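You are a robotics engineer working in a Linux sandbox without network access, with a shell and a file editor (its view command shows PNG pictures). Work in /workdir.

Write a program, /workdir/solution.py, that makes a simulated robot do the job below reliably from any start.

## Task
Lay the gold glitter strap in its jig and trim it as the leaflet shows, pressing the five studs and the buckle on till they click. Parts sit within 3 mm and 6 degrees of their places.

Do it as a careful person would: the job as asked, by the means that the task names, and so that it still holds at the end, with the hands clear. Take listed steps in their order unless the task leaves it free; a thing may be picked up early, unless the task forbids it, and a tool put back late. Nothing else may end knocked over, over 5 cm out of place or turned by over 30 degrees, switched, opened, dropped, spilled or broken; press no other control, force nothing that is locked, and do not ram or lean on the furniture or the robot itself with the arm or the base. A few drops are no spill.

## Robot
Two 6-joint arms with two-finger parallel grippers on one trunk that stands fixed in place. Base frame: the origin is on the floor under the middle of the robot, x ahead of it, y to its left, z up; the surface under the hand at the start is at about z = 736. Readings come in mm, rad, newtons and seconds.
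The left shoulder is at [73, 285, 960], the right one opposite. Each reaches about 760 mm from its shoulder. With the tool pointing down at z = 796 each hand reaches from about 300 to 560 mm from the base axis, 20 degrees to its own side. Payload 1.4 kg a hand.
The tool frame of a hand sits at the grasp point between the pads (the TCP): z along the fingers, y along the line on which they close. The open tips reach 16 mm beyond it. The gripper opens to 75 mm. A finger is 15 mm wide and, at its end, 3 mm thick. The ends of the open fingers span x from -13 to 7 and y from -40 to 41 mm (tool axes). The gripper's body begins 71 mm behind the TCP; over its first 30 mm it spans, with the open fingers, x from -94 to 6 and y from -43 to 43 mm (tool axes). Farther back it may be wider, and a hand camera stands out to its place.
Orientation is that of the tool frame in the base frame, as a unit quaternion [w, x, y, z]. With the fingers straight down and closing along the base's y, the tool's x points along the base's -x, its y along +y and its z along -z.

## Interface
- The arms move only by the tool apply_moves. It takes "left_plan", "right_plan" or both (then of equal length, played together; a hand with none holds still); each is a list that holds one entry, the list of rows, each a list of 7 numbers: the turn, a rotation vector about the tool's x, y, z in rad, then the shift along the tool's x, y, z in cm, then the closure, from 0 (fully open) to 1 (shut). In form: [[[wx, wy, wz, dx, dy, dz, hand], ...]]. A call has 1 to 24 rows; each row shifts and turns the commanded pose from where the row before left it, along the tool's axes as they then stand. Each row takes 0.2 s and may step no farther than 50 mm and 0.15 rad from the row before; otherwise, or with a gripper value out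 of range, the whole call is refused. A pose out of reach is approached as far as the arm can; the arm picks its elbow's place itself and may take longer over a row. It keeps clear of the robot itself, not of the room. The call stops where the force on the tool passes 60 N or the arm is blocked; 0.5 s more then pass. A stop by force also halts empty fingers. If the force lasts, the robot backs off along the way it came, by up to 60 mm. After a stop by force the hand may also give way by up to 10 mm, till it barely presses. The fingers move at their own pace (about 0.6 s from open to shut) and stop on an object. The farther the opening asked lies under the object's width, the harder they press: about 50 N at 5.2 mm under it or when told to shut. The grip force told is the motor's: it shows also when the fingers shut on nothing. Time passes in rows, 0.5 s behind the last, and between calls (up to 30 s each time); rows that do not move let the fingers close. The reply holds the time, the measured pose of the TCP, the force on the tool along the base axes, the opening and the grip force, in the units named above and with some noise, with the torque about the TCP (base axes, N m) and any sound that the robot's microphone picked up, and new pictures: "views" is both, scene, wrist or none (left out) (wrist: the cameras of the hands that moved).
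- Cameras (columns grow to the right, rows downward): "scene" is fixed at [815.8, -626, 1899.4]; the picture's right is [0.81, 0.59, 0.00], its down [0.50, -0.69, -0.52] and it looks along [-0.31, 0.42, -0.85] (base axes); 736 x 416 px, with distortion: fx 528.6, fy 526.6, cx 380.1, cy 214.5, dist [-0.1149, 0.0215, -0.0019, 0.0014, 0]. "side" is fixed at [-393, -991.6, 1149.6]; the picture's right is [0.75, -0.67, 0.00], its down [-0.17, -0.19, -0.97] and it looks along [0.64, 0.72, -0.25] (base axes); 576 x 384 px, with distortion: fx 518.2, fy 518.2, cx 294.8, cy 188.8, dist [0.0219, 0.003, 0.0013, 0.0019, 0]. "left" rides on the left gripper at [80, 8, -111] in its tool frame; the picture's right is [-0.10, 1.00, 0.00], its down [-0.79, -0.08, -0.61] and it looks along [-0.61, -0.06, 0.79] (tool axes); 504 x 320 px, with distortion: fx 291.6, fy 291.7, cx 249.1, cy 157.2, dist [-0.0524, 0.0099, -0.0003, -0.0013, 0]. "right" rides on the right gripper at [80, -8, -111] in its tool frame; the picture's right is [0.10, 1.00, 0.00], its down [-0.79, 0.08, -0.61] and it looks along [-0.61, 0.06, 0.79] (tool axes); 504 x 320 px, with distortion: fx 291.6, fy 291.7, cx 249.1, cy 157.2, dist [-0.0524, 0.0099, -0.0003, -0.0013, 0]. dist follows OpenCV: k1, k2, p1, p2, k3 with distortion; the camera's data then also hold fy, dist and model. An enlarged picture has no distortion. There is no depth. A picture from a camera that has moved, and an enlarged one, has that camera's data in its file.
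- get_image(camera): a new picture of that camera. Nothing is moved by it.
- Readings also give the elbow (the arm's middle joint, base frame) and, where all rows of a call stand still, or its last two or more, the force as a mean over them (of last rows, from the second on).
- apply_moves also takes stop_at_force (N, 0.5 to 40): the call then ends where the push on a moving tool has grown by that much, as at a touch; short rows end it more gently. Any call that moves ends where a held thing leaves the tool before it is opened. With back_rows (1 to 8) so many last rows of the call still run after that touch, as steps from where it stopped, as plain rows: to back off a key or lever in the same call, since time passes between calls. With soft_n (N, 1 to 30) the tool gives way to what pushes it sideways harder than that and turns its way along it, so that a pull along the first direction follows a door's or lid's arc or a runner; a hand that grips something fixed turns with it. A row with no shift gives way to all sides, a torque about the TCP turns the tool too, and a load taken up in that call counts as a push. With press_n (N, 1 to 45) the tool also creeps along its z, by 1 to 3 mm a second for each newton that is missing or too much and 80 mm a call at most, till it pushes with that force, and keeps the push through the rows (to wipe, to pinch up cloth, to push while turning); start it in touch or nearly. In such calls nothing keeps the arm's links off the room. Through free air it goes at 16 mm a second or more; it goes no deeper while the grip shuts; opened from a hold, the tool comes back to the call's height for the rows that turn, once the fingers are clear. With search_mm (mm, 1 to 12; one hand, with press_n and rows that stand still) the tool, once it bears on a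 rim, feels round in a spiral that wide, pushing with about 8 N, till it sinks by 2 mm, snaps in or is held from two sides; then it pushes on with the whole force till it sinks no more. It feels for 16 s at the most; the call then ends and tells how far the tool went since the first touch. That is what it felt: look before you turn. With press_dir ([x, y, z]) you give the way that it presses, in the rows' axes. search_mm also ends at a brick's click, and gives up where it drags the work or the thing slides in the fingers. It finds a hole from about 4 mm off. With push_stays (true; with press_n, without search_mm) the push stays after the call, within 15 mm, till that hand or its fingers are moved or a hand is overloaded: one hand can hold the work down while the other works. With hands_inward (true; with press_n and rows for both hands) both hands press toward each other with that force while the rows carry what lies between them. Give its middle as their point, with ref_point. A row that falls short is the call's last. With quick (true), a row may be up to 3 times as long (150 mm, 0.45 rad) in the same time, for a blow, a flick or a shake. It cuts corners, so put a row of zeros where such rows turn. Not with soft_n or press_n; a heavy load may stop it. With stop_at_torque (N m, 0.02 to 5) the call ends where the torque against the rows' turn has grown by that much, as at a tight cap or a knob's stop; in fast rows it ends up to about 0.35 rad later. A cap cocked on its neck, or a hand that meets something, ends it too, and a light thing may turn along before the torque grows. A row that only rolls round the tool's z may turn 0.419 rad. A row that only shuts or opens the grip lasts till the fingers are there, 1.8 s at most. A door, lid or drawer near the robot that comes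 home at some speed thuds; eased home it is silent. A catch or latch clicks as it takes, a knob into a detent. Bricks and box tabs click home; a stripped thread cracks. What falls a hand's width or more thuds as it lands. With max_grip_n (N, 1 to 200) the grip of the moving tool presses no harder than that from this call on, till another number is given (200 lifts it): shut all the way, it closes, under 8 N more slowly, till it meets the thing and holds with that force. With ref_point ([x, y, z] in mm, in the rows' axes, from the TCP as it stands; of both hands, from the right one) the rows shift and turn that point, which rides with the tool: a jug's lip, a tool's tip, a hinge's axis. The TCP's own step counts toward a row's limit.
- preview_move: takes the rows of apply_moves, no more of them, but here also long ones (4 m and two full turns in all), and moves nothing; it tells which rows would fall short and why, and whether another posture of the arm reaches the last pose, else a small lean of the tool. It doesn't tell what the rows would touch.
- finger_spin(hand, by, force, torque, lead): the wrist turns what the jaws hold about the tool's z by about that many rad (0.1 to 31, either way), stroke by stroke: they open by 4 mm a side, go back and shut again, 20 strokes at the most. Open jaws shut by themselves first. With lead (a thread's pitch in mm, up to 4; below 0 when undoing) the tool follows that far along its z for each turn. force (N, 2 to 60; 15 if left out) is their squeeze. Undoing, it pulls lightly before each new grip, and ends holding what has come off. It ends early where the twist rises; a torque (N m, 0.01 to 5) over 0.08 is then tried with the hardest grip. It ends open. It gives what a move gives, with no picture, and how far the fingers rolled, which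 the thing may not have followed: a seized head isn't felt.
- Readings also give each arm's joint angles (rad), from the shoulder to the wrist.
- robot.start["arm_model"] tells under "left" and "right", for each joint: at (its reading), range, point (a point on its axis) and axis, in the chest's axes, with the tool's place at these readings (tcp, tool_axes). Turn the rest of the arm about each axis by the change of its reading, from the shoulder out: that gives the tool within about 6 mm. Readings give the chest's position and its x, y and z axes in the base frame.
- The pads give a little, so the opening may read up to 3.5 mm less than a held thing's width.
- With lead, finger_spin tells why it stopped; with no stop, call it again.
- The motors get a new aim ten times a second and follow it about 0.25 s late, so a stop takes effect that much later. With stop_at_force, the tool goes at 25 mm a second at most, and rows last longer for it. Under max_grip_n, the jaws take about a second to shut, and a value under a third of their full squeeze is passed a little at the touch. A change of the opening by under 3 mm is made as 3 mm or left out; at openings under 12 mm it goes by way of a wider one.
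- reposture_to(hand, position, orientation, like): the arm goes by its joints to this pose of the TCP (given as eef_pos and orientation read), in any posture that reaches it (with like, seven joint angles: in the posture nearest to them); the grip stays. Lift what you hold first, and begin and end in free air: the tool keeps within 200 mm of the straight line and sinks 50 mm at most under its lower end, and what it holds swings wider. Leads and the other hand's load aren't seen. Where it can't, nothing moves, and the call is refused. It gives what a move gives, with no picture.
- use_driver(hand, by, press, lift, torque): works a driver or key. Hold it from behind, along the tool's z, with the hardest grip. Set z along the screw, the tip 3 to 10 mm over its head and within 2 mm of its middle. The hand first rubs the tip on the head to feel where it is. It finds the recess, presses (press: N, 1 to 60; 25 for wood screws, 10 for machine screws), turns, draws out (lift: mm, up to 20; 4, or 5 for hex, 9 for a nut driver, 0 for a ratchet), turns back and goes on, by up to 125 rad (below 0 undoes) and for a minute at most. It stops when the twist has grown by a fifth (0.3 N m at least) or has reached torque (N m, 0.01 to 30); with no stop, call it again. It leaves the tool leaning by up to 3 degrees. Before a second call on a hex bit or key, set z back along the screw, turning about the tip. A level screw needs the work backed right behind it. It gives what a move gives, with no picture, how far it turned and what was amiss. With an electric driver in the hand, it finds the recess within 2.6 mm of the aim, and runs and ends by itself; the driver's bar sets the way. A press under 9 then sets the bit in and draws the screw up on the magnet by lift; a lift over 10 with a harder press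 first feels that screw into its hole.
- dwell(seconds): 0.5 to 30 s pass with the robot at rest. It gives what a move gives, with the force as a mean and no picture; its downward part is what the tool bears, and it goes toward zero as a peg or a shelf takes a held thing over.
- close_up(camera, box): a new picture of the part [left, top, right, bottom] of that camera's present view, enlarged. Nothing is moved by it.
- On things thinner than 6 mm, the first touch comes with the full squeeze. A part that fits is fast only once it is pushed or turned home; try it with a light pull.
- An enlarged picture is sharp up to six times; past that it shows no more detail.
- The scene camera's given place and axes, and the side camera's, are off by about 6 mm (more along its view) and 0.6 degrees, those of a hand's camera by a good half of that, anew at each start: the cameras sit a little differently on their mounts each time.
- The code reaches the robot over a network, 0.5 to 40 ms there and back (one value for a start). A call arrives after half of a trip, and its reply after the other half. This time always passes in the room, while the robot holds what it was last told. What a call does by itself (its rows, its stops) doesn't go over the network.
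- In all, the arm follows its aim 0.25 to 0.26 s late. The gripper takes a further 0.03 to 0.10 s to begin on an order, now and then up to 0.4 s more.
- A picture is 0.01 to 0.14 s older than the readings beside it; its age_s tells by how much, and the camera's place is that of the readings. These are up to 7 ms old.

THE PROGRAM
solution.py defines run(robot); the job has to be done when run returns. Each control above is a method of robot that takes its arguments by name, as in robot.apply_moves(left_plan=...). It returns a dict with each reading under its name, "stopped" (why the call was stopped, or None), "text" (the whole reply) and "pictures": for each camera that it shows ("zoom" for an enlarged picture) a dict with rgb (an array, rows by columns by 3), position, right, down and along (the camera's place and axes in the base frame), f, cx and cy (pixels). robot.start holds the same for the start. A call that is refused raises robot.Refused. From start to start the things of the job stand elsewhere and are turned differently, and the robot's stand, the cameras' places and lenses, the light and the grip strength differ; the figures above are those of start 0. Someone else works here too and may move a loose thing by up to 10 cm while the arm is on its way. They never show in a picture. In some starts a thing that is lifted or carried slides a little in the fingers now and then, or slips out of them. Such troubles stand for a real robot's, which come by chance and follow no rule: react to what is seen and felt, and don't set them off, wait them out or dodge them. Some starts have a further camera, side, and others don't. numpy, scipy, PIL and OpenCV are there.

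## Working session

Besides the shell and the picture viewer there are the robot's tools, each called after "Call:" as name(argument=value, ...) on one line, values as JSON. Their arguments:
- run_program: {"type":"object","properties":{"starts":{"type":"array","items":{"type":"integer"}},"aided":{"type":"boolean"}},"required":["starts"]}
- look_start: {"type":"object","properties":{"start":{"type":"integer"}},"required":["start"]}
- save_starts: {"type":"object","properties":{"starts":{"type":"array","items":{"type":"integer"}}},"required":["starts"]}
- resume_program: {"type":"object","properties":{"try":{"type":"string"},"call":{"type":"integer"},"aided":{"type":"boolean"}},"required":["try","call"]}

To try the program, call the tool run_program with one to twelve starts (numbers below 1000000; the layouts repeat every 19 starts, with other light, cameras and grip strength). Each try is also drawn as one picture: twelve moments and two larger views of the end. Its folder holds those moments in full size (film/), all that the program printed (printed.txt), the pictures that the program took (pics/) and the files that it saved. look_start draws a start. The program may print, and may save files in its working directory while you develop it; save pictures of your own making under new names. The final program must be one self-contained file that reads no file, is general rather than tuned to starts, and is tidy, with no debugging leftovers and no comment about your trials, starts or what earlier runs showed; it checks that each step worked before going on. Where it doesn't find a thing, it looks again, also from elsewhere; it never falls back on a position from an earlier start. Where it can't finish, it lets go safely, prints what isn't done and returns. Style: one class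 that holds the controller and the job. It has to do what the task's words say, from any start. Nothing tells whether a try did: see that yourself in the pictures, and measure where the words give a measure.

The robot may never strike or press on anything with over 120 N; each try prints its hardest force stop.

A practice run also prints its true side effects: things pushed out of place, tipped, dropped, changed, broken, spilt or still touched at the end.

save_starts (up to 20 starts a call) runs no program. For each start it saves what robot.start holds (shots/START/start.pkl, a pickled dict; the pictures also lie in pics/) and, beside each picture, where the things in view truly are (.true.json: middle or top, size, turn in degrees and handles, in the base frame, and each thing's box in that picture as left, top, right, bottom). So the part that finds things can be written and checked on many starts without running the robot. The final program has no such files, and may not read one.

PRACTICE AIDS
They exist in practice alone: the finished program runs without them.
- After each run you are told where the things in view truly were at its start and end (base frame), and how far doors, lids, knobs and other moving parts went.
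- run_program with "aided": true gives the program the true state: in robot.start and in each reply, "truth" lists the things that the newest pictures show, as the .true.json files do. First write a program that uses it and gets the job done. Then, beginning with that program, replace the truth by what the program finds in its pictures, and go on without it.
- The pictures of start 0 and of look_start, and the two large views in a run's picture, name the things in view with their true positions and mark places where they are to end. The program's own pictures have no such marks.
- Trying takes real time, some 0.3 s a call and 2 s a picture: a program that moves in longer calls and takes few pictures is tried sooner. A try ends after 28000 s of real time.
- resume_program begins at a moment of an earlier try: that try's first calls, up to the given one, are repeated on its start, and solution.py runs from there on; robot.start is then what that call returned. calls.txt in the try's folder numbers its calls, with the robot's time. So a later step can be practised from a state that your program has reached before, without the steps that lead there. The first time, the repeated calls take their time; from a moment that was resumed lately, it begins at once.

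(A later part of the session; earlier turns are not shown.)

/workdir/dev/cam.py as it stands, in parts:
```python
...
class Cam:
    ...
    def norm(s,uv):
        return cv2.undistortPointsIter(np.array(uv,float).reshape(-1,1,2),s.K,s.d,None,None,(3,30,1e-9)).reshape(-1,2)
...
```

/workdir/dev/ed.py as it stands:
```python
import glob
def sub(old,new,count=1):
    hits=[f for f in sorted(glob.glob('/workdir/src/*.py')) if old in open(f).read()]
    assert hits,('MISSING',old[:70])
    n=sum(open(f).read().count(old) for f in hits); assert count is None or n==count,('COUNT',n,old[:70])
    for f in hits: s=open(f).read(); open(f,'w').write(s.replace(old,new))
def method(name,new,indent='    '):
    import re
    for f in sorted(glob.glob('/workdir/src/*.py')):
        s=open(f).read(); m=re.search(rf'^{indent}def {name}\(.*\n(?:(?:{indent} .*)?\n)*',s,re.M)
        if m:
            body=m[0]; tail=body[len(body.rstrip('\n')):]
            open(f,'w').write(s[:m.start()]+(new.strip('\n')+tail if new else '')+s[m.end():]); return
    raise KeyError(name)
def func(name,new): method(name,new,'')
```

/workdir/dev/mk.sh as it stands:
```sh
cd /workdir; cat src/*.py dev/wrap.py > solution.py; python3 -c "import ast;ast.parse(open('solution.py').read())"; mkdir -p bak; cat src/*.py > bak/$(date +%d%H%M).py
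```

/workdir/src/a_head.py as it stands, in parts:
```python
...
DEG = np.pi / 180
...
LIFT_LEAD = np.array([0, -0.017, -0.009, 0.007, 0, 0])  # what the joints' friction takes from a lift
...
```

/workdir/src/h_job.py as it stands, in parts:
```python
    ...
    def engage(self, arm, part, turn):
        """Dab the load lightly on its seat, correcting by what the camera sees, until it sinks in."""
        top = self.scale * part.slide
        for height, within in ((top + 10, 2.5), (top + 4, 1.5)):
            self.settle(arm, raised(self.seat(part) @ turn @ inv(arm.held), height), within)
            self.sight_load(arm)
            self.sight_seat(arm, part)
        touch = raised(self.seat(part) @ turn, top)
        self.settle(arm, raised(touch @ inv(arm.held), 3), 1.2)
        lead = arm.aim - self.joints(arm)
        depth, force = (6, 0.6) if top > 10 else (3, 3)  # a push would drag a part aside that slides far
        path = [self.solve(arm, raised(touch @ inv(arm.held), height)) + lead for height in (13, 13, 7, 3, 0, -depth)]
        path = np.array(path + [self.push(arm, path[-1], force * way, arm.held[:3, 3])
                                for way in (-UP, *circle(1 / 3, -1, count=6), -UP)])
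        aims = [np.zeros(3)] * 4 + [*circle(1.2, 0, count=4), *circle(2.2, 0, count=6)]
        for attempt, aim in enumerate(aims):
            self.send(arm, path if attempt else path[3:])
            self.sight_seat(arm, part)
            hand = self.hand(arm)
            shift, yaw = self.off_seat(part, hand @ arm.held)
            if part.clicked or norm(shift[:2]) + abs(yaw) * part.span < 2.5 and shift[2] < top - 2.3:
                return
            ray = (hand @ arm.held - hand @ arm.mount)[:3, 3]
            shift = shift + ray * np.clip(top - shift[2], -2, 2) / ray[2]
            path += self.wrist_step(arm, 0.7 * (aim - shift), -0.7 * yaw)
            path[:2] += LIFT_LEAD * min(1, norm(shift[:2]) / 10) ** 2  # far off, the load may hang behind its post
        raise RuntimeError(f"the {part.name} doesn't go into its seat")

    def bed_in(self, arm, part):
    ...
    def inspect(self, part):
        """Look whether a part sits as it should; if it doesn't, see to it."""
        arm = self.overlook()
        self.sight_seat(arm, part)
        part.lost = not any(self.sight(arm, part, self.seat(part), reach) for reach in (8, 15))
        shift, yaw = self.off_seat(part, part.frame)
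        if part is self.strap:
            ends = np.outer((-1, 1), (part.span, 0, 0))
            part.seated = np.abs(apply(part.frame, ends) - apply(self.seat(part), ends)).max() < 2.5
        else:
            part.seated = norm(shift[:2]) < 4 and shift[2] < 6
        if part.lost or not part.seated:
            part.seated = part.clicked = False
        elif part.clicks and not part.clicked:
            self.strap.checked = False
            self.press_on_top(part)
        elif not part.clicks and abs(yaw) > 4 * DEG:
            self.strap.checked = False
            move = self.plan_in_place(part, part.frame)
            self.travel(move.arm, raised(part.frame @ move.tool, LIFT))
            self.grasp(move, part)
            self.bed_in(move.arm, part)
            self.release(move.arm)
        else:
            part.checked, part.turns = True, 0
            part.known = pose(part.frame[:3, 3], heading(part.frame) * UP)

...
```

Call:
run_program(starts=[82,88,92,93,94,95,96,97,98,99,100,101], aided=true)

```text
start 82: the program ran to its end; ended at 970 s after 705 calls; force stops 0; side effects: none; picture: runs/048_start82/film.png
truly, at the start (base frame, mm): glitter strap middle [570.0, 205.0, 753.0], turned 71.0 degrees; large petal ring middle [581.0, -10.0, 741.0], turned -144.0 degrees; small petal ring middle [349.0, -292.0, 741.0], turned -11.0 degrees; yellow bead stud middle [482.0, -359.0, 743.0], turned -4.0 degrees; teal jewel stud middle [540.0, -129.0, 743.0], turned -122.0 degrees; teal jewel stud middle [353.0, 25.0, 743.0], turned -81.0 degrees; red jewel stud middle [313.0, -367.0, 743.0], turned -27.0 degrees; red jewel stud middle [550.0, -258.0, 743.0], turned -102.0 degrees; trim buckle middle [556.0, -199.0, 741.0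], turned -165.0 degrees; strap leaflet middle [708.0, -194.0, 869.0], turned -101.0 degrees
truly, at the end (base frame, mm): glitter strap middle [475.0, -107.0, 772.0], turned -100.0 degrees; large petal ring middle [473.0, -120.0, 768.0], turned 21.0 degrees; small petal ring middle [472.0, -121.0, 776.0], turned -70.0 degrees; yellow bead stud middle [473.0, -121.0, 786.0], turned 100.0 degrees; teal jewel stud middle [466.0, -160.0, 770.0], turned -112.0 degrees; teal jewel stud middle [479.0, -81.0, 770.0], turned -23.0 degrees; red jewel stud middle [483.0, -58.0, 770.0], turned 32.0 degrees; red jewel stud middle [462.0, -184.0, 770.0], turned 89.0 degrees; trim buckle middle [490.0, -20.0, 768.0], turned 81.0 degrees
Trouble with the buckle: something keeps the hand from its place
Done: the strap lies in its jig with all its trims on.
[0l [0l [0r p2 [1r [1r p1 [2r p1 [3r FIND [3r FIND [3r FIND [3r p1 snap F21 [4r p1 snap F20 [5r p1 snap F28 [6r p3 snap F20 [7r p1 snap F21 [8r BACK [8r [8r p1 snap F32 BACK yaws [1.0, 0.0, 1.0] leaf err [-4.  7.] moved 0.0 | real 926 cpu 105

start 88: the program ran to its end; ended at 912 s after 648 calls; force stops 0; side effects: none; picture: runs/048_start88/film.png
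truly, at the start (base frame, mm): glitter strap middle [423.0, -14.0, 744.0], turned -67.0 degrees; large petal ring middle [577.0, 30.0, 734.0], turned -129.0 degrees; small petal ring middle [554.0, -155.0, 734.0], turned 150.0 degrees; yellow bead stud middle [594.0, -62.0, 737.0], turned -154.0 degrees; teal jewel stud middle [332.0, -14.0, 737.0], turned -127.0 degrees; teal jewel stud middle [337.0, -61.0, 737.0], turned 126.0 degrees; red jewel stud middle [434.0, 124.0, 737.0], turned 138.0 degrees; red jewel stud middle [449.0, 4.0, 737.0], turned -43.0 degrees; trim buckle middle [552.0, 175.0, 734.0], turned 83.0 degrees; strap leaflet middle [739.0, 208.0, 858.0], turned -83.0 degrees
truly, at the end (base frame, mm): glitter strap middle [489.0, 90.0, 765.0], turned -79.0 degrees; large petal ring middle [492.0, 77.0, 760.0], turned 161.0 degrees; small petal ring middle [492.0, 77.0, 768.0], turned -169.0 degrees; yellow bead stud middle [491.0, 77.0, 778.0], turned 177.0 degrees; teal jewel stud middle [498.0, 40.0, 762.0], turned -66.0 degrees; teal jewel stud middle [484.0, 114.0, 762.0], turned -25.0 degrees; red jewel stud middle [503.0, 17.0, 762.0], turned 69.0 degrees; red jewel stud middle [480.0, 136.0, 762.0], turned 170.0 degrees; trim buckle middle [473.0, 172.0, 760.0], turned -80.0 degrees
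Done: the strap lies in its jig with all its trims on.
[0l p1 [1l [1l p4 [2r [2l p1 [3r [3l p1 snap F21 [4l snap p2 F4 [5l p1 snap F21 [6l snap p1 F5 [7l snap p1 F4 [8l p1 snap F35 BACK yaws [0.0, 0.0, -1.0] leaf err [2. 1.] moved 0.0 | real 840 cpu 90

start 92: the program ran to its end; ended at 803 s after 621 calls; force stops 0; side effects: none; picture: runs/048_start92/film.png
truly, at the start (base frame, mm): glitter strap middle [543.0, 146.0, 767.0], turned 99.0 degrees; large petal ring middle [475.0, -358.0, 742.0], turned -74.0 degrees; small petal ring middle [286.0, -412.0, 742.0], turned -136.0 degrees; yellow bead stud middle [332.0, -39.0, 744.0], turned 19.0 degrees; teal jewel stud middle [390.0, -104.0, 744.0], turned -36.0 degrees; teal jewel stud middle [424.0, -173.0, 744.0], turned 132.0 degrees; red jewel stud middle [551.0, -418.0, 744.0], turned -20.0 degrees; red jewel stud middle [587.0, -334.0, 744.0], turned -15.0 degrees; trim buckle middle [333.0, -272.0, 742.0], turned -171.0 degrees; strap leaflet middle [700.0, -50.0, 868.0], turned -91.0 degrees
truly, at the end (base frame, mm): glitter strap middle [476.0, -84.0, 771.0], turned -93.0 degrees; large petal ring middle [476.0, -97.0, 767.0], turned 86.0 degrees; small petal ring middle [476.0, -97.0, 774.0], turned -123.0 degrees; yellow bead stud middle [475.0, -97.0, 784.0], turned 40.0 degrees; teal jewel stud middle [478.0, -60.0, 769.0], turned 5.0 degrees; teal jewel stud middle [473.0, -134.0, 769.0], turned -167.0 degrees; red jewel stud middle [479.0, -38.0, 769.0], turned 20.0 degrees; red jewel stud middle [472.0, -156.0, 769.0], turned 166.0 degrees; trim buckle middle [481.0, -2.0, 767.0], turned 86.0 degrees
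Done: the strap lies in its jig with all its trims on.
[0l [0l [0r p2 [1r p1 [2r p3 [3r p2 snap F12 [4r snap p1 F5 [5r snap p1 F6 [6r snap p2 F5 [7r p1 snap F14 [8r snap p1 F5 BAD2 BACK yaws [-1.0, 0.0, -1.0] leaf err [-3. -1.] moved 0.0 | real 807 cpu 100

start 93: the program ran to its end; ended at 965 s after 638 calls; force stops 0; side effects: none; picture: runs/048_start93/film.png
truly, at the start (base frame, mm): glitter strap middle [461.0, 294.0, 762.0], turned -172.0 degrees; large petal ring middle [494.0, -121.0, 740.0], turned -167.0 degrees; small petal ring middle [548.0, 139.0, 740.0], turned -7.0 degrees; yellow bead stud middle [641.0, -123.0, 743.0], turned 166.0 degrees; teal jewel stud middle [369.0, 51.0, 743.0], turned -159.0 degrees; teal jewel stud middle [494.0, -236.0, 743.0], turned -157.0 degrees; red jewel stud middle [543.0, 8.0, 743.0], turned 48.0 degrees; red jewel stud middle [396.0, -180.0, 743.0], turned -119.0 degrees; trim buckle middle [612.0, -76.0, 740.0], turned -103.0 degrees; strap leaflet middle [726.0, 191.0, 879.0], turned -88.0 degrees
truly, at the end (base frame, mm): glitter strap middle [476.0, 92.0, 772.0], turned -90.0 degrees; large petal ring middle [476.0, 78.0, 767.0], turned 30.0 degrees; small petal ring middle [475.0, 78.0, 775.0], turned -1.0 degrees; yellow bead stud middle [476.0, 78.0, 786.0], turned -62.0 degrees; teal jewel stud middle [476.0, 37.0, 770.0], turned 21.0 degrees; teal jewel stud middle [476.0, 118.0, 770.0], turned 36.0 degrees; red jewel stud middle [476.0, 142.0, 770.0], turned 19.0 degrees; red jewel stud middle [476.0, 13.0, 770.0], turned 70.0 degrees; trim buckle middle [476.0, 180.0, 767.0], turned -90.0 degrees
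Done: the strap lies in its jig with all its trims on.
[0l p1 [1r [1r [1l p1 [2l p3 [3r [3l p1 snap F22 [4r [4l p2 snap F20 [5l p1 snap F12 [6l p5 snap F13 [7r p1 snap F12 [8r [8l p2 snap F39 BACK yaws [0.0, -1.0, 0.0] leaf err [-0. -1.] moved 0.0 | real 889 cpu 95

start 94: the program ran to its end; ended at 883 s after 617 calls; force stops 0; side effects: none; picture: runs/048_start94/film.png
truly, at the start (base frame, mm): glitter strap middle [292.0, 285.0, 747.0], turned -49.0 degrees; large petal ring middle [479.0, -38.0, 734.0], turned -147.0 degrees; small petal ring middle [495.0, -215.0, 734.0], turned -95.0 degrees; yellow bead stud middle [382.0, -105.0, 737.0], turned 54.0 degrees; teal jewel stud middle [345.0, -9.0, 737.0], turned -26.0 degrees; teal jewel stud middle [308.0, -280.0, 737.0], turned -106.0 degrees; red jewel stud middle [266.0, -15.0, 737.0], turned 22.0 degrees; red jewel stud middle [282.0, -53.0, 737.0], turned -170.0 degrees; trim buckle middle [251.0, 108.0, 734.0], turned -136.0 degrees; strap leaflet middle [601.0, 132.0, 870.0], turned -78.0 degrees
truly, at the end (base frame, mm): glitter strap middle [399.0, 35.0, 765.0], turned -76.0 degrees; large petal ring middle [403.0, 21.0, 761.0], turned -137.0 degrees; small petal ring middle [402.0, 21.0, 769.0], turned 133.0 degrees; yellow bead stud middle [402.0, 21.0, 779.0], turned -144.0 degrees; teal jewel stud middle [393.0, 60.0, 763.0], turned 55.0 degrees; teal jewel stud middle [411.0, -17.0, 763.0], turned 134.0 degrees; red jewel stud middle [387.0, 82.0, 763.0], turned 176.0 degrees; red jewel stud middle [417.0, -40.0, 763.0], turned 65.0 degrees; trim buckle middle [378.0, 119.0, 761.0], turned -77.0 degrees
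Trouble with the buckle: stopped in row 21 (left hand): the held thing left the tool; the commanded pose is now the measured one
Done: the strap lies in its jig with all its trims on.
[0l p1 [1r p5 [2r p3 [3l p1 snap F26 [4l p6 snap F18 [5r p3 snap F27 [6l p1 snap F25 [7r p3 snap F26 [8l STOP BACK BAD8 FIND [8l p2 snap F17 BACK yaws [-1.0, -1.0, -1.0] leaf err [-10.   8.] moved 0.0 | real 899 cpu 93

start 95: the program ran to its end; ended at 965 s after 697 calls; force stops 0; side effects: none; picture: runs/048_start95/film.png
truly, at the start (base frame, mm): glitter strap middle [455.0, 164.0, 766.0], turned -50.0 degrees; large petal ring middle [585.0, -230.0, 740.0], turned -120.0 degrees; small petal ring middle [369.0, -210.0, 740.0], turned -180.0 degrees; yellow bead stud middle [401.0, -350.0, 742.0], turned 142.0 degrees; teal jewel stud middle [313.0, -299.0, 742.0], turned 145.0 degrees; teal jewel stud middle [369.0, -416.0, 742.0], turned 88.0 degrees; red jewel stud middle [472.0, -377.0, 742.0], turned -174.0 degrees; red jewel stud middle [583.0, -356.0, 742.0], turned 6.0 degrees; trim buckle middle [418.0, -104.0, 740.0], turned -54.0 degrees
truly, at the end (base frame, mm): glitter strap middle [503.0, -71.0, 773.0], turned -98.0 degrees; large petal ring middle [501.0, -86.0, 768.0], turned 20.0 degrees; small petal ring middle [501.0, -86.0, 777.0], turned 48.0 degrees; yellow bead stud middle [501.0, -86.0, 788.0], turned 120.0 degrees; teal jewel stud middle [494.0, -128.0, 771.0], turned 138.0 degrees; teal jewel stud middle [507.0, -44.0, 771.0], turned -131.0 degrees; red jewel stud middle [510.0, -19.0, 771.0], turned -65.0 degrees; red jewel stud middle [491.0, -153.0, 771.0], turned -166.0 degrees; trim buckle middle [516.0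, 21.0, 768.0], turned -98.0 degrees
Trouble with the large white ring: the large white ring doesn't go into its seat
Done: the strap lies in its jig with all its trims on.
[0l [0r p1 [1r p14 BACK [1r p1 [2r p2 [3r p1 snap F30 [4r p1 snap F22 [5r p1 snap F32 [6r p2 snap F9 [7r p1 snap F28 [8r [8l p1 snap F35 BACK yaws [-2.0, -4.0, 0.0] leaf err [3. 4.] moved 0.0 | real 922 cpu 94

start 96: the program ran to its end; ended at 918 s after 701 calls; force stops 0; side effects: none; picture: runs/048_start96/film.png
truly, at the start (base frame, mm): glitter strap middle [439.0, 232.0, 768.0], turned 64.0 degrees; large petal ring middle [599.0, 191.0, 752.0], turned 150.0 degrees; small petal ring middle [546.0, 14.0, 752.0], turned 59.0 degrees; yellow bead stud middle [397.0, 51.0, 755.0], turned 139.0 degrees; teal jewel stud middle [307.0, -104.0, 755.0], turned 139.0 degrees; teal jewel stud middle [601.0, -16.0, 755.0], turned 151.0 degrees; red jewel stud middle [426.0, -132.0, 755.0], turned 47.0 degrees; red jewel stud middle [626.0, 91.0, 755.0], turned 167.0 degrees; trim buckle middle [399.0, -58.0, 752.0], turned 13.0 degrees
truly, at the end (base frame, mm): glitter strap middle [520.0, 205.0, 785.0], turned -100.0 degrees; large petal ring middle [518.0, 190.0, 780.0], turned -100.0 degrees; small petal ring middle [518.0, 190.0, 788.0], turned 109.0 degrees; yellow bead stud middle [517.0, 191.0, 799.0], turned -169.0 degrees; teal jewel stud middle [524.0, 231.0, 782.0], turned -152.0 degrees; teal jewel stud middle [510.0, 150.0, 782.0], turned -177.0 degrees; red jewel stud middle [506.0, 126.0, 782.0], turned 72.0 degrees; red jewel stud middle [528.0, 256.0, 782.0], turned -160.0 degrees; trim buckle middle [535.0, 294.0, 780.0], turned 81.0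 degrees
Done: the strap lies in its jig with all its trims on.
[0l [0l p1 [1l p1 [2l [2l p1 [3l p1 snap F34 [4l p1 snap F38 [5r [5l p1 snap F42 [6l [6l p1 snap F39 [7r [7l p1 snap F37 [8l p1 snap F33 BACK yaws [0.0, -1.0, 1.0] leaf err [ 1. 11.] moved 0.0 | real 868 cpu 95

start 97: the program ran to its end; ended at 960 s after 662 calls; force stops 0; side effects: none; picture: runs/048_start97/film.png
truly, at the start (base frame, mm): glitter strap middle [412.0, 291.0, 768.0], turned 168.0 degrees; large petal ring middle [398.0, 100.0, 750.0], turned -150.0 degrees; small petal ring middle [469.0, -270.0, 750.0], turned -167.0 degrees; yellow bead stud middle [659.0, -161.0, 753.0], turned 168.0 degrees; teal jewel stud middle [329.0, 37.0, 753.0], turned -37.0 degrees; teal jewel stud middle [566.0, -164.0, 753.0], turned 95.0 degrees; red jewel stud middle [367.0, -110.0, 753.0], turned 21.0 degrees; red jewel stud middle [318.0, -25.0, 753.0], turned 158.0 degrees; trim buckle middle [480.0, -144.0, 750.0], turned -70.0 degrees; strap leaflet middle [710.0, 194.0, 873.0], turned -92.0 degrees
truly, at the end (base frame, mm): glitter strap middle [499.0, 86.0, 782.0], turned -93.0 degrees; large petal ring middle [497.0, 72.0, 777.0], turned -90.0 degrees; small petal ring middle [498.0, 72.0, 785.0], turned 61.0 degrees; yellow bead stud middle [498.0, 72.0, 795.0], turned 170.0 degrees; teal jewel stud middle [496.0, 32.0, 779.0], turned -172.0 degrees; teal jewel stud middle [500.0, 111.0, 779.0], turned -71.0 degrees; red jewel stud middle [501.0, 135.0, 779.0], turned 19.0 degrees; red jewel stud middle [495.0, 9.0, 779.0], turned -113.0 degrees; trim buckle middle [503.0, 172.0, 777.0], turned -93.0 degrees
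Done: the strap lies in its jig with all its trims on.
[0l p1 [1l p1 [2r [2l p1 [3r [3l p1 snap F20 [4r [4l p4 snap F35 [5l p3 snap F31 [6l p2 snap F34 [7l p1 snap F28 [8r [8l p2 snap F28 BACK yaws [3.0, 4.0, 0.0] leaf err [-1.  1.] moved 0.0 | real 920 cpu 93

start 98: the program ran to its end; ended at 892 s after 666 calls; force stops 0; side effects: none; picture: runs/048_start98/film.png
truly, at the start (base frame, mm): glitter strap middle [460.0, 139.0, 769.0], turned 65.0 degrees; large petal ring middle [389.0, -112.0, 748.0], turned -125.0 degrees; small petal ring middle [561.0, -252.0, 748.0], turned -132.0 degrees; yellow bead stud middle [331.0, -64.0, 751.0], turned -168.0 degrees; teal jewel stud middle [543.0, -143.0, 751.0], turned -68.0 degrees; teal jewel stud middle [369.0, -471.0, 751.0], turned -167.0 degrees; red jewel stud middle [514.0, -482.0, 751.0], turned -16.0 degrees; red jewel stud middle [486.0, -444.0, 751.0], turned 34.0 degrees; trim buckle middle [536.0, -368.0, 748.0], turned -62.0 degrees
truly, at the end (base frame, mm): glitter strap middle [485.0, -132.0, 778.0], turned -96.0 degrees; large petal ring middle [484.0, -146.0, 774.0], turned -156.0 degrees; small petal ring middle [484.0, -145.0, 781.0], turned 54.0 degrees; yellow bead stud middle [484.0, -145.0, 792.0], turned 0.0 degrees; teal jewel stud middle [488.0, -108.0, 776.0], turned 137.0 degrees; teal jewel stud middle [480.0, -183.0, 776.0], turned -90.0 degrees; red jewel stud middle [490.0, -85.0, 776.0], turned 5.0 degrees; red jewel stud middle [478.0, -205.0, 776.0], turned 82.0 degrees; trim buckle middle [493.0, -49.0, 774.0], turned -96.0 degrees
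Trouble with the buckle: stopped in row 9 (right hand): the held thing left the tool; the commanded pose is now the measured one
Done: the strap lies in its jig with all its trims on.
[0l [0r p1 [1r p1 [2r p2 [3r p14 snap F22 [4r p4 snap F13 [5r p2 snap F21 [6r p3 snap F13 [7r p6 snap F28 [8r STOP BACK BAD8 FIND [8r snap p1 F4 BACK yaws [0.0, 0.0, 0.0] leaf err [3. 5.] moved 0.0 | real 934 cpu 94

start 99: the program ran to its end; ended at 929 s after 639 calls; force stops 0; side effects: none; picture: runs/048_start99/film.png
truly, at the start (base frame, mm): glitter strap middle [435.0, 357.0, 756.0], turned -146.0 degrees; large petal ring middle [304.0, -239.0, 746.0], turned 162.0 degrees; small petal ring middle [327.0, -178.0, 746.0], turned -168.0 degrees; yellow bead stud middle [516.0, -98.0, 748.0], turned 180.0 degrees; teal jewel stud middle [449.0, -235.0, 748.0], turned 131.0 degrees; teal jewel stud middle [281.0, -87.0, 748.0], turned 23.0 degrees; red jewel stud middle [390.0, -223.0, 748.0], turned 31.0 degrees; red jewel stud middle [606.0, -328.0, 748.0], turned -168.0 degrees; trim buckle middle [512.0, -283.0, 746.0], turned -164.0 degrees; strap leaflet middle [680.0, -28.0, 873.0], turned -104.0 degrees
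truly, at the end (base frame, mm): glitter strap middle [448.0, 28.0, 778.0], turned -101.0 degrees; large petal ring middle [446.0, 14.0, 773.0], turned -101.0 degrees; small petal ring middle [446.0, 14.0, 782.0], turned -11.0 degrees; yellow bead stud middle [445.0, 14.0, 793.0], turned -155.0 degrees; teal jewel stud middle [453.0, 54.0, 776.0], turned -17.0 degrees; teal jewel stud middle [437.0, -27.0, 776.0], turned -11.0 degrees; red jewel stud middle [458.0, 79.0, 776.0], turned -90.0 degrees; red jewel stud middle [432.0, -51.0, 776.0], turned -127.0 degrees; trim buckle middle [466.0, 117.0, 773.0], turned -101.0 degrees
Done: the strap lies in its jig with all its trims on.
[0l p1 [1r p1 [2r p2 [3r p2 snap F38 [4r [4l p2 snap F36 [5r p1 snap F33 [6r [6l p1 snap F36 [7r p1 snap F38 [8r [8l p1 snap F26 BACK yaws [0.0, 0.0, 0.0] leaf err [1. 5.] moved 0.0 | real 905 cpu 88

start 100: the program ran to its end; ended at 767 s after 604 calls; force stops 0; side effects: none; picture: runs/048_start100/film.png
truly, at the start (base frame, mm): glitter strap middle [347.0, -101.0, 760.0], turned 83.0 degrees; large petal ring middle [399.0, -233.0, 746.0], turned 62.0 degrees; small petal ring middle [424.0, -78.0, 746.0], turned -60.0 degrees; yellow bead stud middle [373.0, -156.0, 748.0], turned 131.0 degrees; teal jewel stud middle [383.0, -121.0, 748.0], turned 57.0 degrees; teal jewel stud middle [479.0, -230.0, 748.0], turned -142.0 degrees; red jewel stud middle [524.0, -460.0, 748.0], turned -58.0 degrees; red jewel stud middle [555.0, -227.0, 748.0], turned -122.0 degrees; trim buckle middle [398.0, -16.0, 746.0], turned -14.0 degrees
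truly, at the end (base frame, mm): glitter strap middle [506.0, -69.0, 778.0], turned -86.0 degrees; large petal ring middle [507.0, -84.0, 774.0], turned 93.0 degrees; small petal ring middle [507.0, -84.0, 782.0], turned 125.0 degrees; yellow bead stud middle [507.0, -84.0, 793.0], turned -54.0 degrees; teal jewel stud middle [504.0, -43.0, 776.0], turned 64.0 degrees; teal jewel stud middle [510.0, -125.0, 776.0], turned -121.0 degrees; red jewel stud middle [502.0, -18.0, 776.0], turned -9.0 degrees; red jewel stud middle [512.0, -149.0, 776.0], turned -80.0 degrees; trim buckle middle [499.0, 21.0, 774.0], turned 95.0 degrees
Done: the strap lies in its jig with all its trims on.
[0r p1 [1r p1 [2r p1 [3r slid p1 snap F37 [4r p1 snap F33 [5r p1 snap F32 [6r p1 snap F37 [7r p1 snap F33 [8l p1 snap pop F43 snap TOP34 BAD8 BACK yaws [-1.0, 1.0, 1.0] leaf err [3. 1.] moved 0.0 | real 804 cpu 87

start 101: the program ran to its end; ended at 800 s after 605 calls; force stops 0; side effects: none; picture: runs/048_start101/film.png
truly, at the start (base frame, mm): glitter strap middle [568.0, 204.0, 753.0], turned 71.0 degrees; large petal ring middle [581.0, -10.0, 741.0], turned -144.0 degrees; small petal ring middle [349.0, -292.0, 741.0], turned -11.0 degrees; yellow bead stud middle [482.0, -359.0, 743.0], turned -4.0 degrees; teal jewel stud middle [540.0, -129.0, 743.0], turned -122.0 degrees; teal jewel stud middle [353.0, 25.0, 743.0], turned -81.0 degrees; red jewel stud middle [313.0, -367.0, 743.0], turned -27.0 degrees; red jewel stud middle [550.0, -258.0, 743.0], turned -102.0 degrees; trim buckle middle [556.0, -199.0, 741.0], turned -165.0 degrees; strap leaflet middle [708.0, -194.0, 869.0], turned -101.0 degrees
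truly, at the end (base frame, mm): glitter strap middle [475.0, -109.0, 772.0], turned -99.0 degrees; large petal ring middle [473.0, -123.0, 768.0], turned 21.0 degrees; small petal ring middle [473.0, -123.0, 776.0], turned 52.0 degrees; yellow bead stud middle [473.0, -123.0, 786.0], turned 55.0 degrees; teal jewel stud middle [466.0, -163.0, 770.0], turned 108.0 degrees; teal jewel stud middle [480.0, -84.0, 770.0], turned 81.0 degrees; red jewel stud middle [483.0, -60.0, 770.0], turned 162.0 degrees; red jewel stud middle [462.0, -187.0, 770.0], turned -22.0 degrees; trim buckle middle [490.0, -23.0, 768.0], turned 81.0 degrees
Done: the strap lies in its jig with all its trims on.
[0l [0r p1 [1r [1r p1 [2r p1 [3r p1 snap F12 [4r p1 snap F12 [5r snap p1 F6 [6r p3 snap F20 [7r p1 snap F20 [8r p1 snap F39 BACK yaws [0.0, 1.0, 0.0] leaf err [-4.  6.] moved 0.0 | real 795 cpu 89
```

```bash
cd /workdir; grep -h "\-> [12] " runs/048_start95/trace.txt runs/048_start97/trace.txt | tr '\n' ';'; echo; grep "PLAN yellow" -A4 runs/048_start82/trace.txt | cut -c1-130 | head -20; echo;  grep -m1 "PLAN large" -A30 runs/048_start95/trace.txt | cut -c1-150 | grep -E "ENGAGE|OFF" | sed 's/.*OFF//'; echo; grep -m1 "PLAN yellow" -A30 runs/048_start98/trace.txt | grep -E "ENGAGE|OFF" | sed 's/.*OFF//'; echo; grep -m1 "PLAN buckle" -A34 runs/048_start100/trace.txt | cut -c1-130 | sed -n '12,30p'
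```

```text
317 -> 1 True [-0.6 -0.4 0.2] -0.50;357 -> 2 True [ 0. 0.3 -0.2] -3.20;678 -> 1 True [0.1 0.4 0.2] -2.00;680 -> 2 True [ 0.4 0.5 -0.1] -3.50;201 -> 1 True [-0.7 -0.7 0.3] 0.20;276 -> 2 True [ 0.6 0.6 -0.3] 2.40;644 -> 1 True [ 0. -0.8 0.4] 2.60;646 -> 2 True [ 0.2 0.2 -0.4] 3.40;
332 PLAN yellow stud right 0.00 tilt 0 at [ -92. -151. -1.] 0 halt None t 506.40
337 see q 0.16 [-0.3 -0.6 -1.2 -8.6 2.3 -6.9] sd 1.10 NO
337 FIND yellow stud
346 PLAN yellow stud right 0.09 tilt 0 at [150. 85. -0.] 0 halt None t 525.90
350 FIND yellow stud
359 PLAN yellow stud right 0.00 tilt 0 at [ 295. -126. -0.] 0 halt None t 548.40
364 see q 0.59 [ -1.9 0.3 -11.5 -0.1 179.5 -0.6] sd 0.60
364 FIND yellow stud
373 PLAN yellow stud right 0.00 tilt 0 at [247. 49. 0.] 0 halt None t 568.20
377 see q 0.59 [-1. 0.3 2.6 -0. -0.3 0. ] sd 0.50
380 see q 0.52 [-0.5 -0.4 0.8 -0.1 -0.3 0. ] sd 0.50
383 see q 0.52 [-0.1 -0.7 -0.5 -0. -0.3 -0. ] sd 0.40
384 settle 1 [-0.5 -1. 0.4 0. 0.4 -0.2]

218 ENGAGE q [ 0.59 0.84 1.27 0.97 -0.16 1.87] yaw -120
 [-0.7 0.5 35.5] -0.20 true [-0.8 -0. 37.4] 1 F 1.10
 [ 0.6 -1.2 27.3] -0.00 true [ 0.5 -1.9 29.4] 1 F 0.20
 [-3.1 3.8 23.7] 0.50 true [-2.2 2.8 25.4] 1 F 2.70
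 [ 0.2 -1. 23.8] 0.20 true [ 1.3 -0.7 25.4] 0 F 0.90
 [ 0.5 -0.7 23.4] -0.00 true [ 1.3 -0.7 25.4] 0 F -0.50
 [-1.2 0.5 23.9] -0.20 true [-0.9 1. 25.4] 0 F 0.10
 [-0.7 0. 24.8] 0.10 true [-0.8 -0. 26.4] 0 F 1.30
 [ 0.4 -0.2 24.3] 0.00 true [ 0.2 0.1 26.4] 0 F 0.50
 [ 0.6 -0.4 22.6] 0.00 true [ 1.2 0.2 24.4] 0 F 0.60
 [-0.9 0.1 23.6] -0.10 true [-0.6 -1. 25.4] 0 F 0.90
 [-0.4 -1.2 23.5] -0.00 true [-0.5 -2. 25.4] 0 F 0.00
 [ 0.7 -0.1 22.4] 0.00 true [ 0.2 0.1 24.4] 0 F 0.70
 [ 0.8 0.1 23.7] -0.00 true [ 0.3 -0.9 25.4] 0 F -0.60
 [-0.8 1. 23.8] 0.00 true [-0.8 -0. 25.4] 0 F 0.00
 [-0.2 -0.4 23.2] 0.10 true [-0.6 -1. 24.4] 0 F 0.90
 [-2.7 0. 23.9] 0.10 true [-2.8 -0.3 25.4] 0 F 1.90


316 ENGAGE q [ 0.25 0.95 0.95 1.31 0.03 -1.06] yaw 52
 [-0.3 -0.5 16.3] 0.00 true [ 0.9 -0.5 18.1] 1 F 0.70
 [-0.9 0.2 11.5] 0.00 true [-0.2 0.4 13.1] 1 F 1.00
 [-0.4 3.3 6. ] 0.00 true [0.5 3.5 7.1] 0 F 5.10
 [-0.1 2.9 5.9] 0.00 true [0.6 2.5 7.1] 1 F 5.40
 [ 1.9 -1.6 5.8] 0.00 true [ 2. -1.4 7.1] 1 F 5.70
 [0.8 1. 6. ] 0.00 true [1.8 0.6 7.1] 1 F 3.90
 [0.8 0.8 6. ] 0.00 true [1.8 0.6 7.1] 1 F 4.90
 [1.8 0.8 5.8] 0.00 true [2.8 0.7 7.1] 1 F 6.80
 [1. 3.2 5.8] 0.00 true [2.6 2.7 7.1] 1 F 4.00
 [ 2.3 -0.4 5.9] 0.00 true [ 2.9 -0.3 7.1] 2 F 4.30
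 [ 2.3 -1.3 5.6] 0.00 true [ 4. -1.2 7.1] 2 F 5.90
 [1.6 1.5 5.7] 0.00 true [2.7 1.7 7.1] 2 F 6.60
 [1.6 1.5 5.9] 0.00 true [2.7 1.7 7.1] 2 F 6.40
 [1.1 2.5 5.7] 0.00 true [2.6 2.7 7.1] 2 F 5.40
 [-0.7 2.8 5.9] 0.00 true [0.6 2.5 7.1] 2 F 5.80
 [-0.7 -0.3 1.1] 0.00 true [-0.1 -0.6 3.1] 2 F 3.70

528 seat q 0.44 [-3.3 -1.5 -0.9 -0.1 -0.1 -0.3] sd 0.40 OFF [-1.3 -0.7 10.3] 0.00 true [ 0.4 -1.7 12.1] 0 F -1.40
532 settle 4 [-0.1 -0.6 -0.7 -0.1 0.1 -0.1]
534 seat q 0.44 [-3.3 -2.9 -1.4 -0.1 -0.2 -0.3] sd 0.50 OFF [ 0.3 -0.4 1.2] 0.10 true [ 1.5 -0.8 3.1] 0 F 3.80
534 PRESS grip
535 [ 0.5 -0.4 -1.4 -0.1 -0.2 -0. ] [0.5, -0.6, 12.0] 33.60
536 [ 2.3 -1.7 -3.7 -0. -0.3 -0.1] [-1.2, 0.8, 20.9] 33.60
537 [ 1.6 -2.1 -9.3 -0.1 -0.3 -0.1] [-3.0, 2.7, 26.5] 33.60
538 [ 0.4 -4.7 -16.2 -0.9 0. -0.1] [-3.0, 2.7, 32.5] 33.60
539 [ 0.6 -4.5 -17.5 -1.3 0.2 0. ] [-6.4, 5.1, 37.5] 33.60
540 HEARD snap None
540 [ 1. -4.8 -18.4 -1.2 0. -0.1] [-3.7, 2.3, 43.3] 33.60
541 [ 1.8 -0.1 -8.2 0.1 -0.5 0. ] [-3.3, 1.9, 20.0] 33.60
542 HEARD pop None
542 [ 0.8 2.4 -4.3 0.2 -0.4 0.2] [-4.7, 1.9, 4.5] 33.60
544 INSPECT strap
548 seat q 0.51 [-0.6 -0.3 1.8 -0.3 0.1 -0. ] sd 0.20
550 see q 0.41 [ 0.2 0.4 -0.1 0.1 -0. -0.2] sd 0.30
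550 -> 0 True [ 0.2 0.4 -0.1] -0.20
550 INSPECT buckle
```

```bash
cd /workdir/dev && python3 - <<'EOF'
from ed import *
sub("abs(yaw) > 4 * DEG","abs(yaw) > 3 * DEG")
sub("""            path[:2] += LIFT_LEAD * min(1, norm(shift[:2]) / 10) ** 2  # far off, the load may hang behind its post
""","""            path[:2] += LIFT_LEAD * min(1, norm(shift[:2]) / 10) ** 2  # far off, the load may hang behind its post
            path[5:] += (path[4] - path[3]) / 2 * (norm(shift[:2]) < 1)  # well aimed, it may have stopped short
""")
EOF
cd ..; awk 'length>120' src/*.py; sh dev/mk.sh
```

```text
(no output)
```

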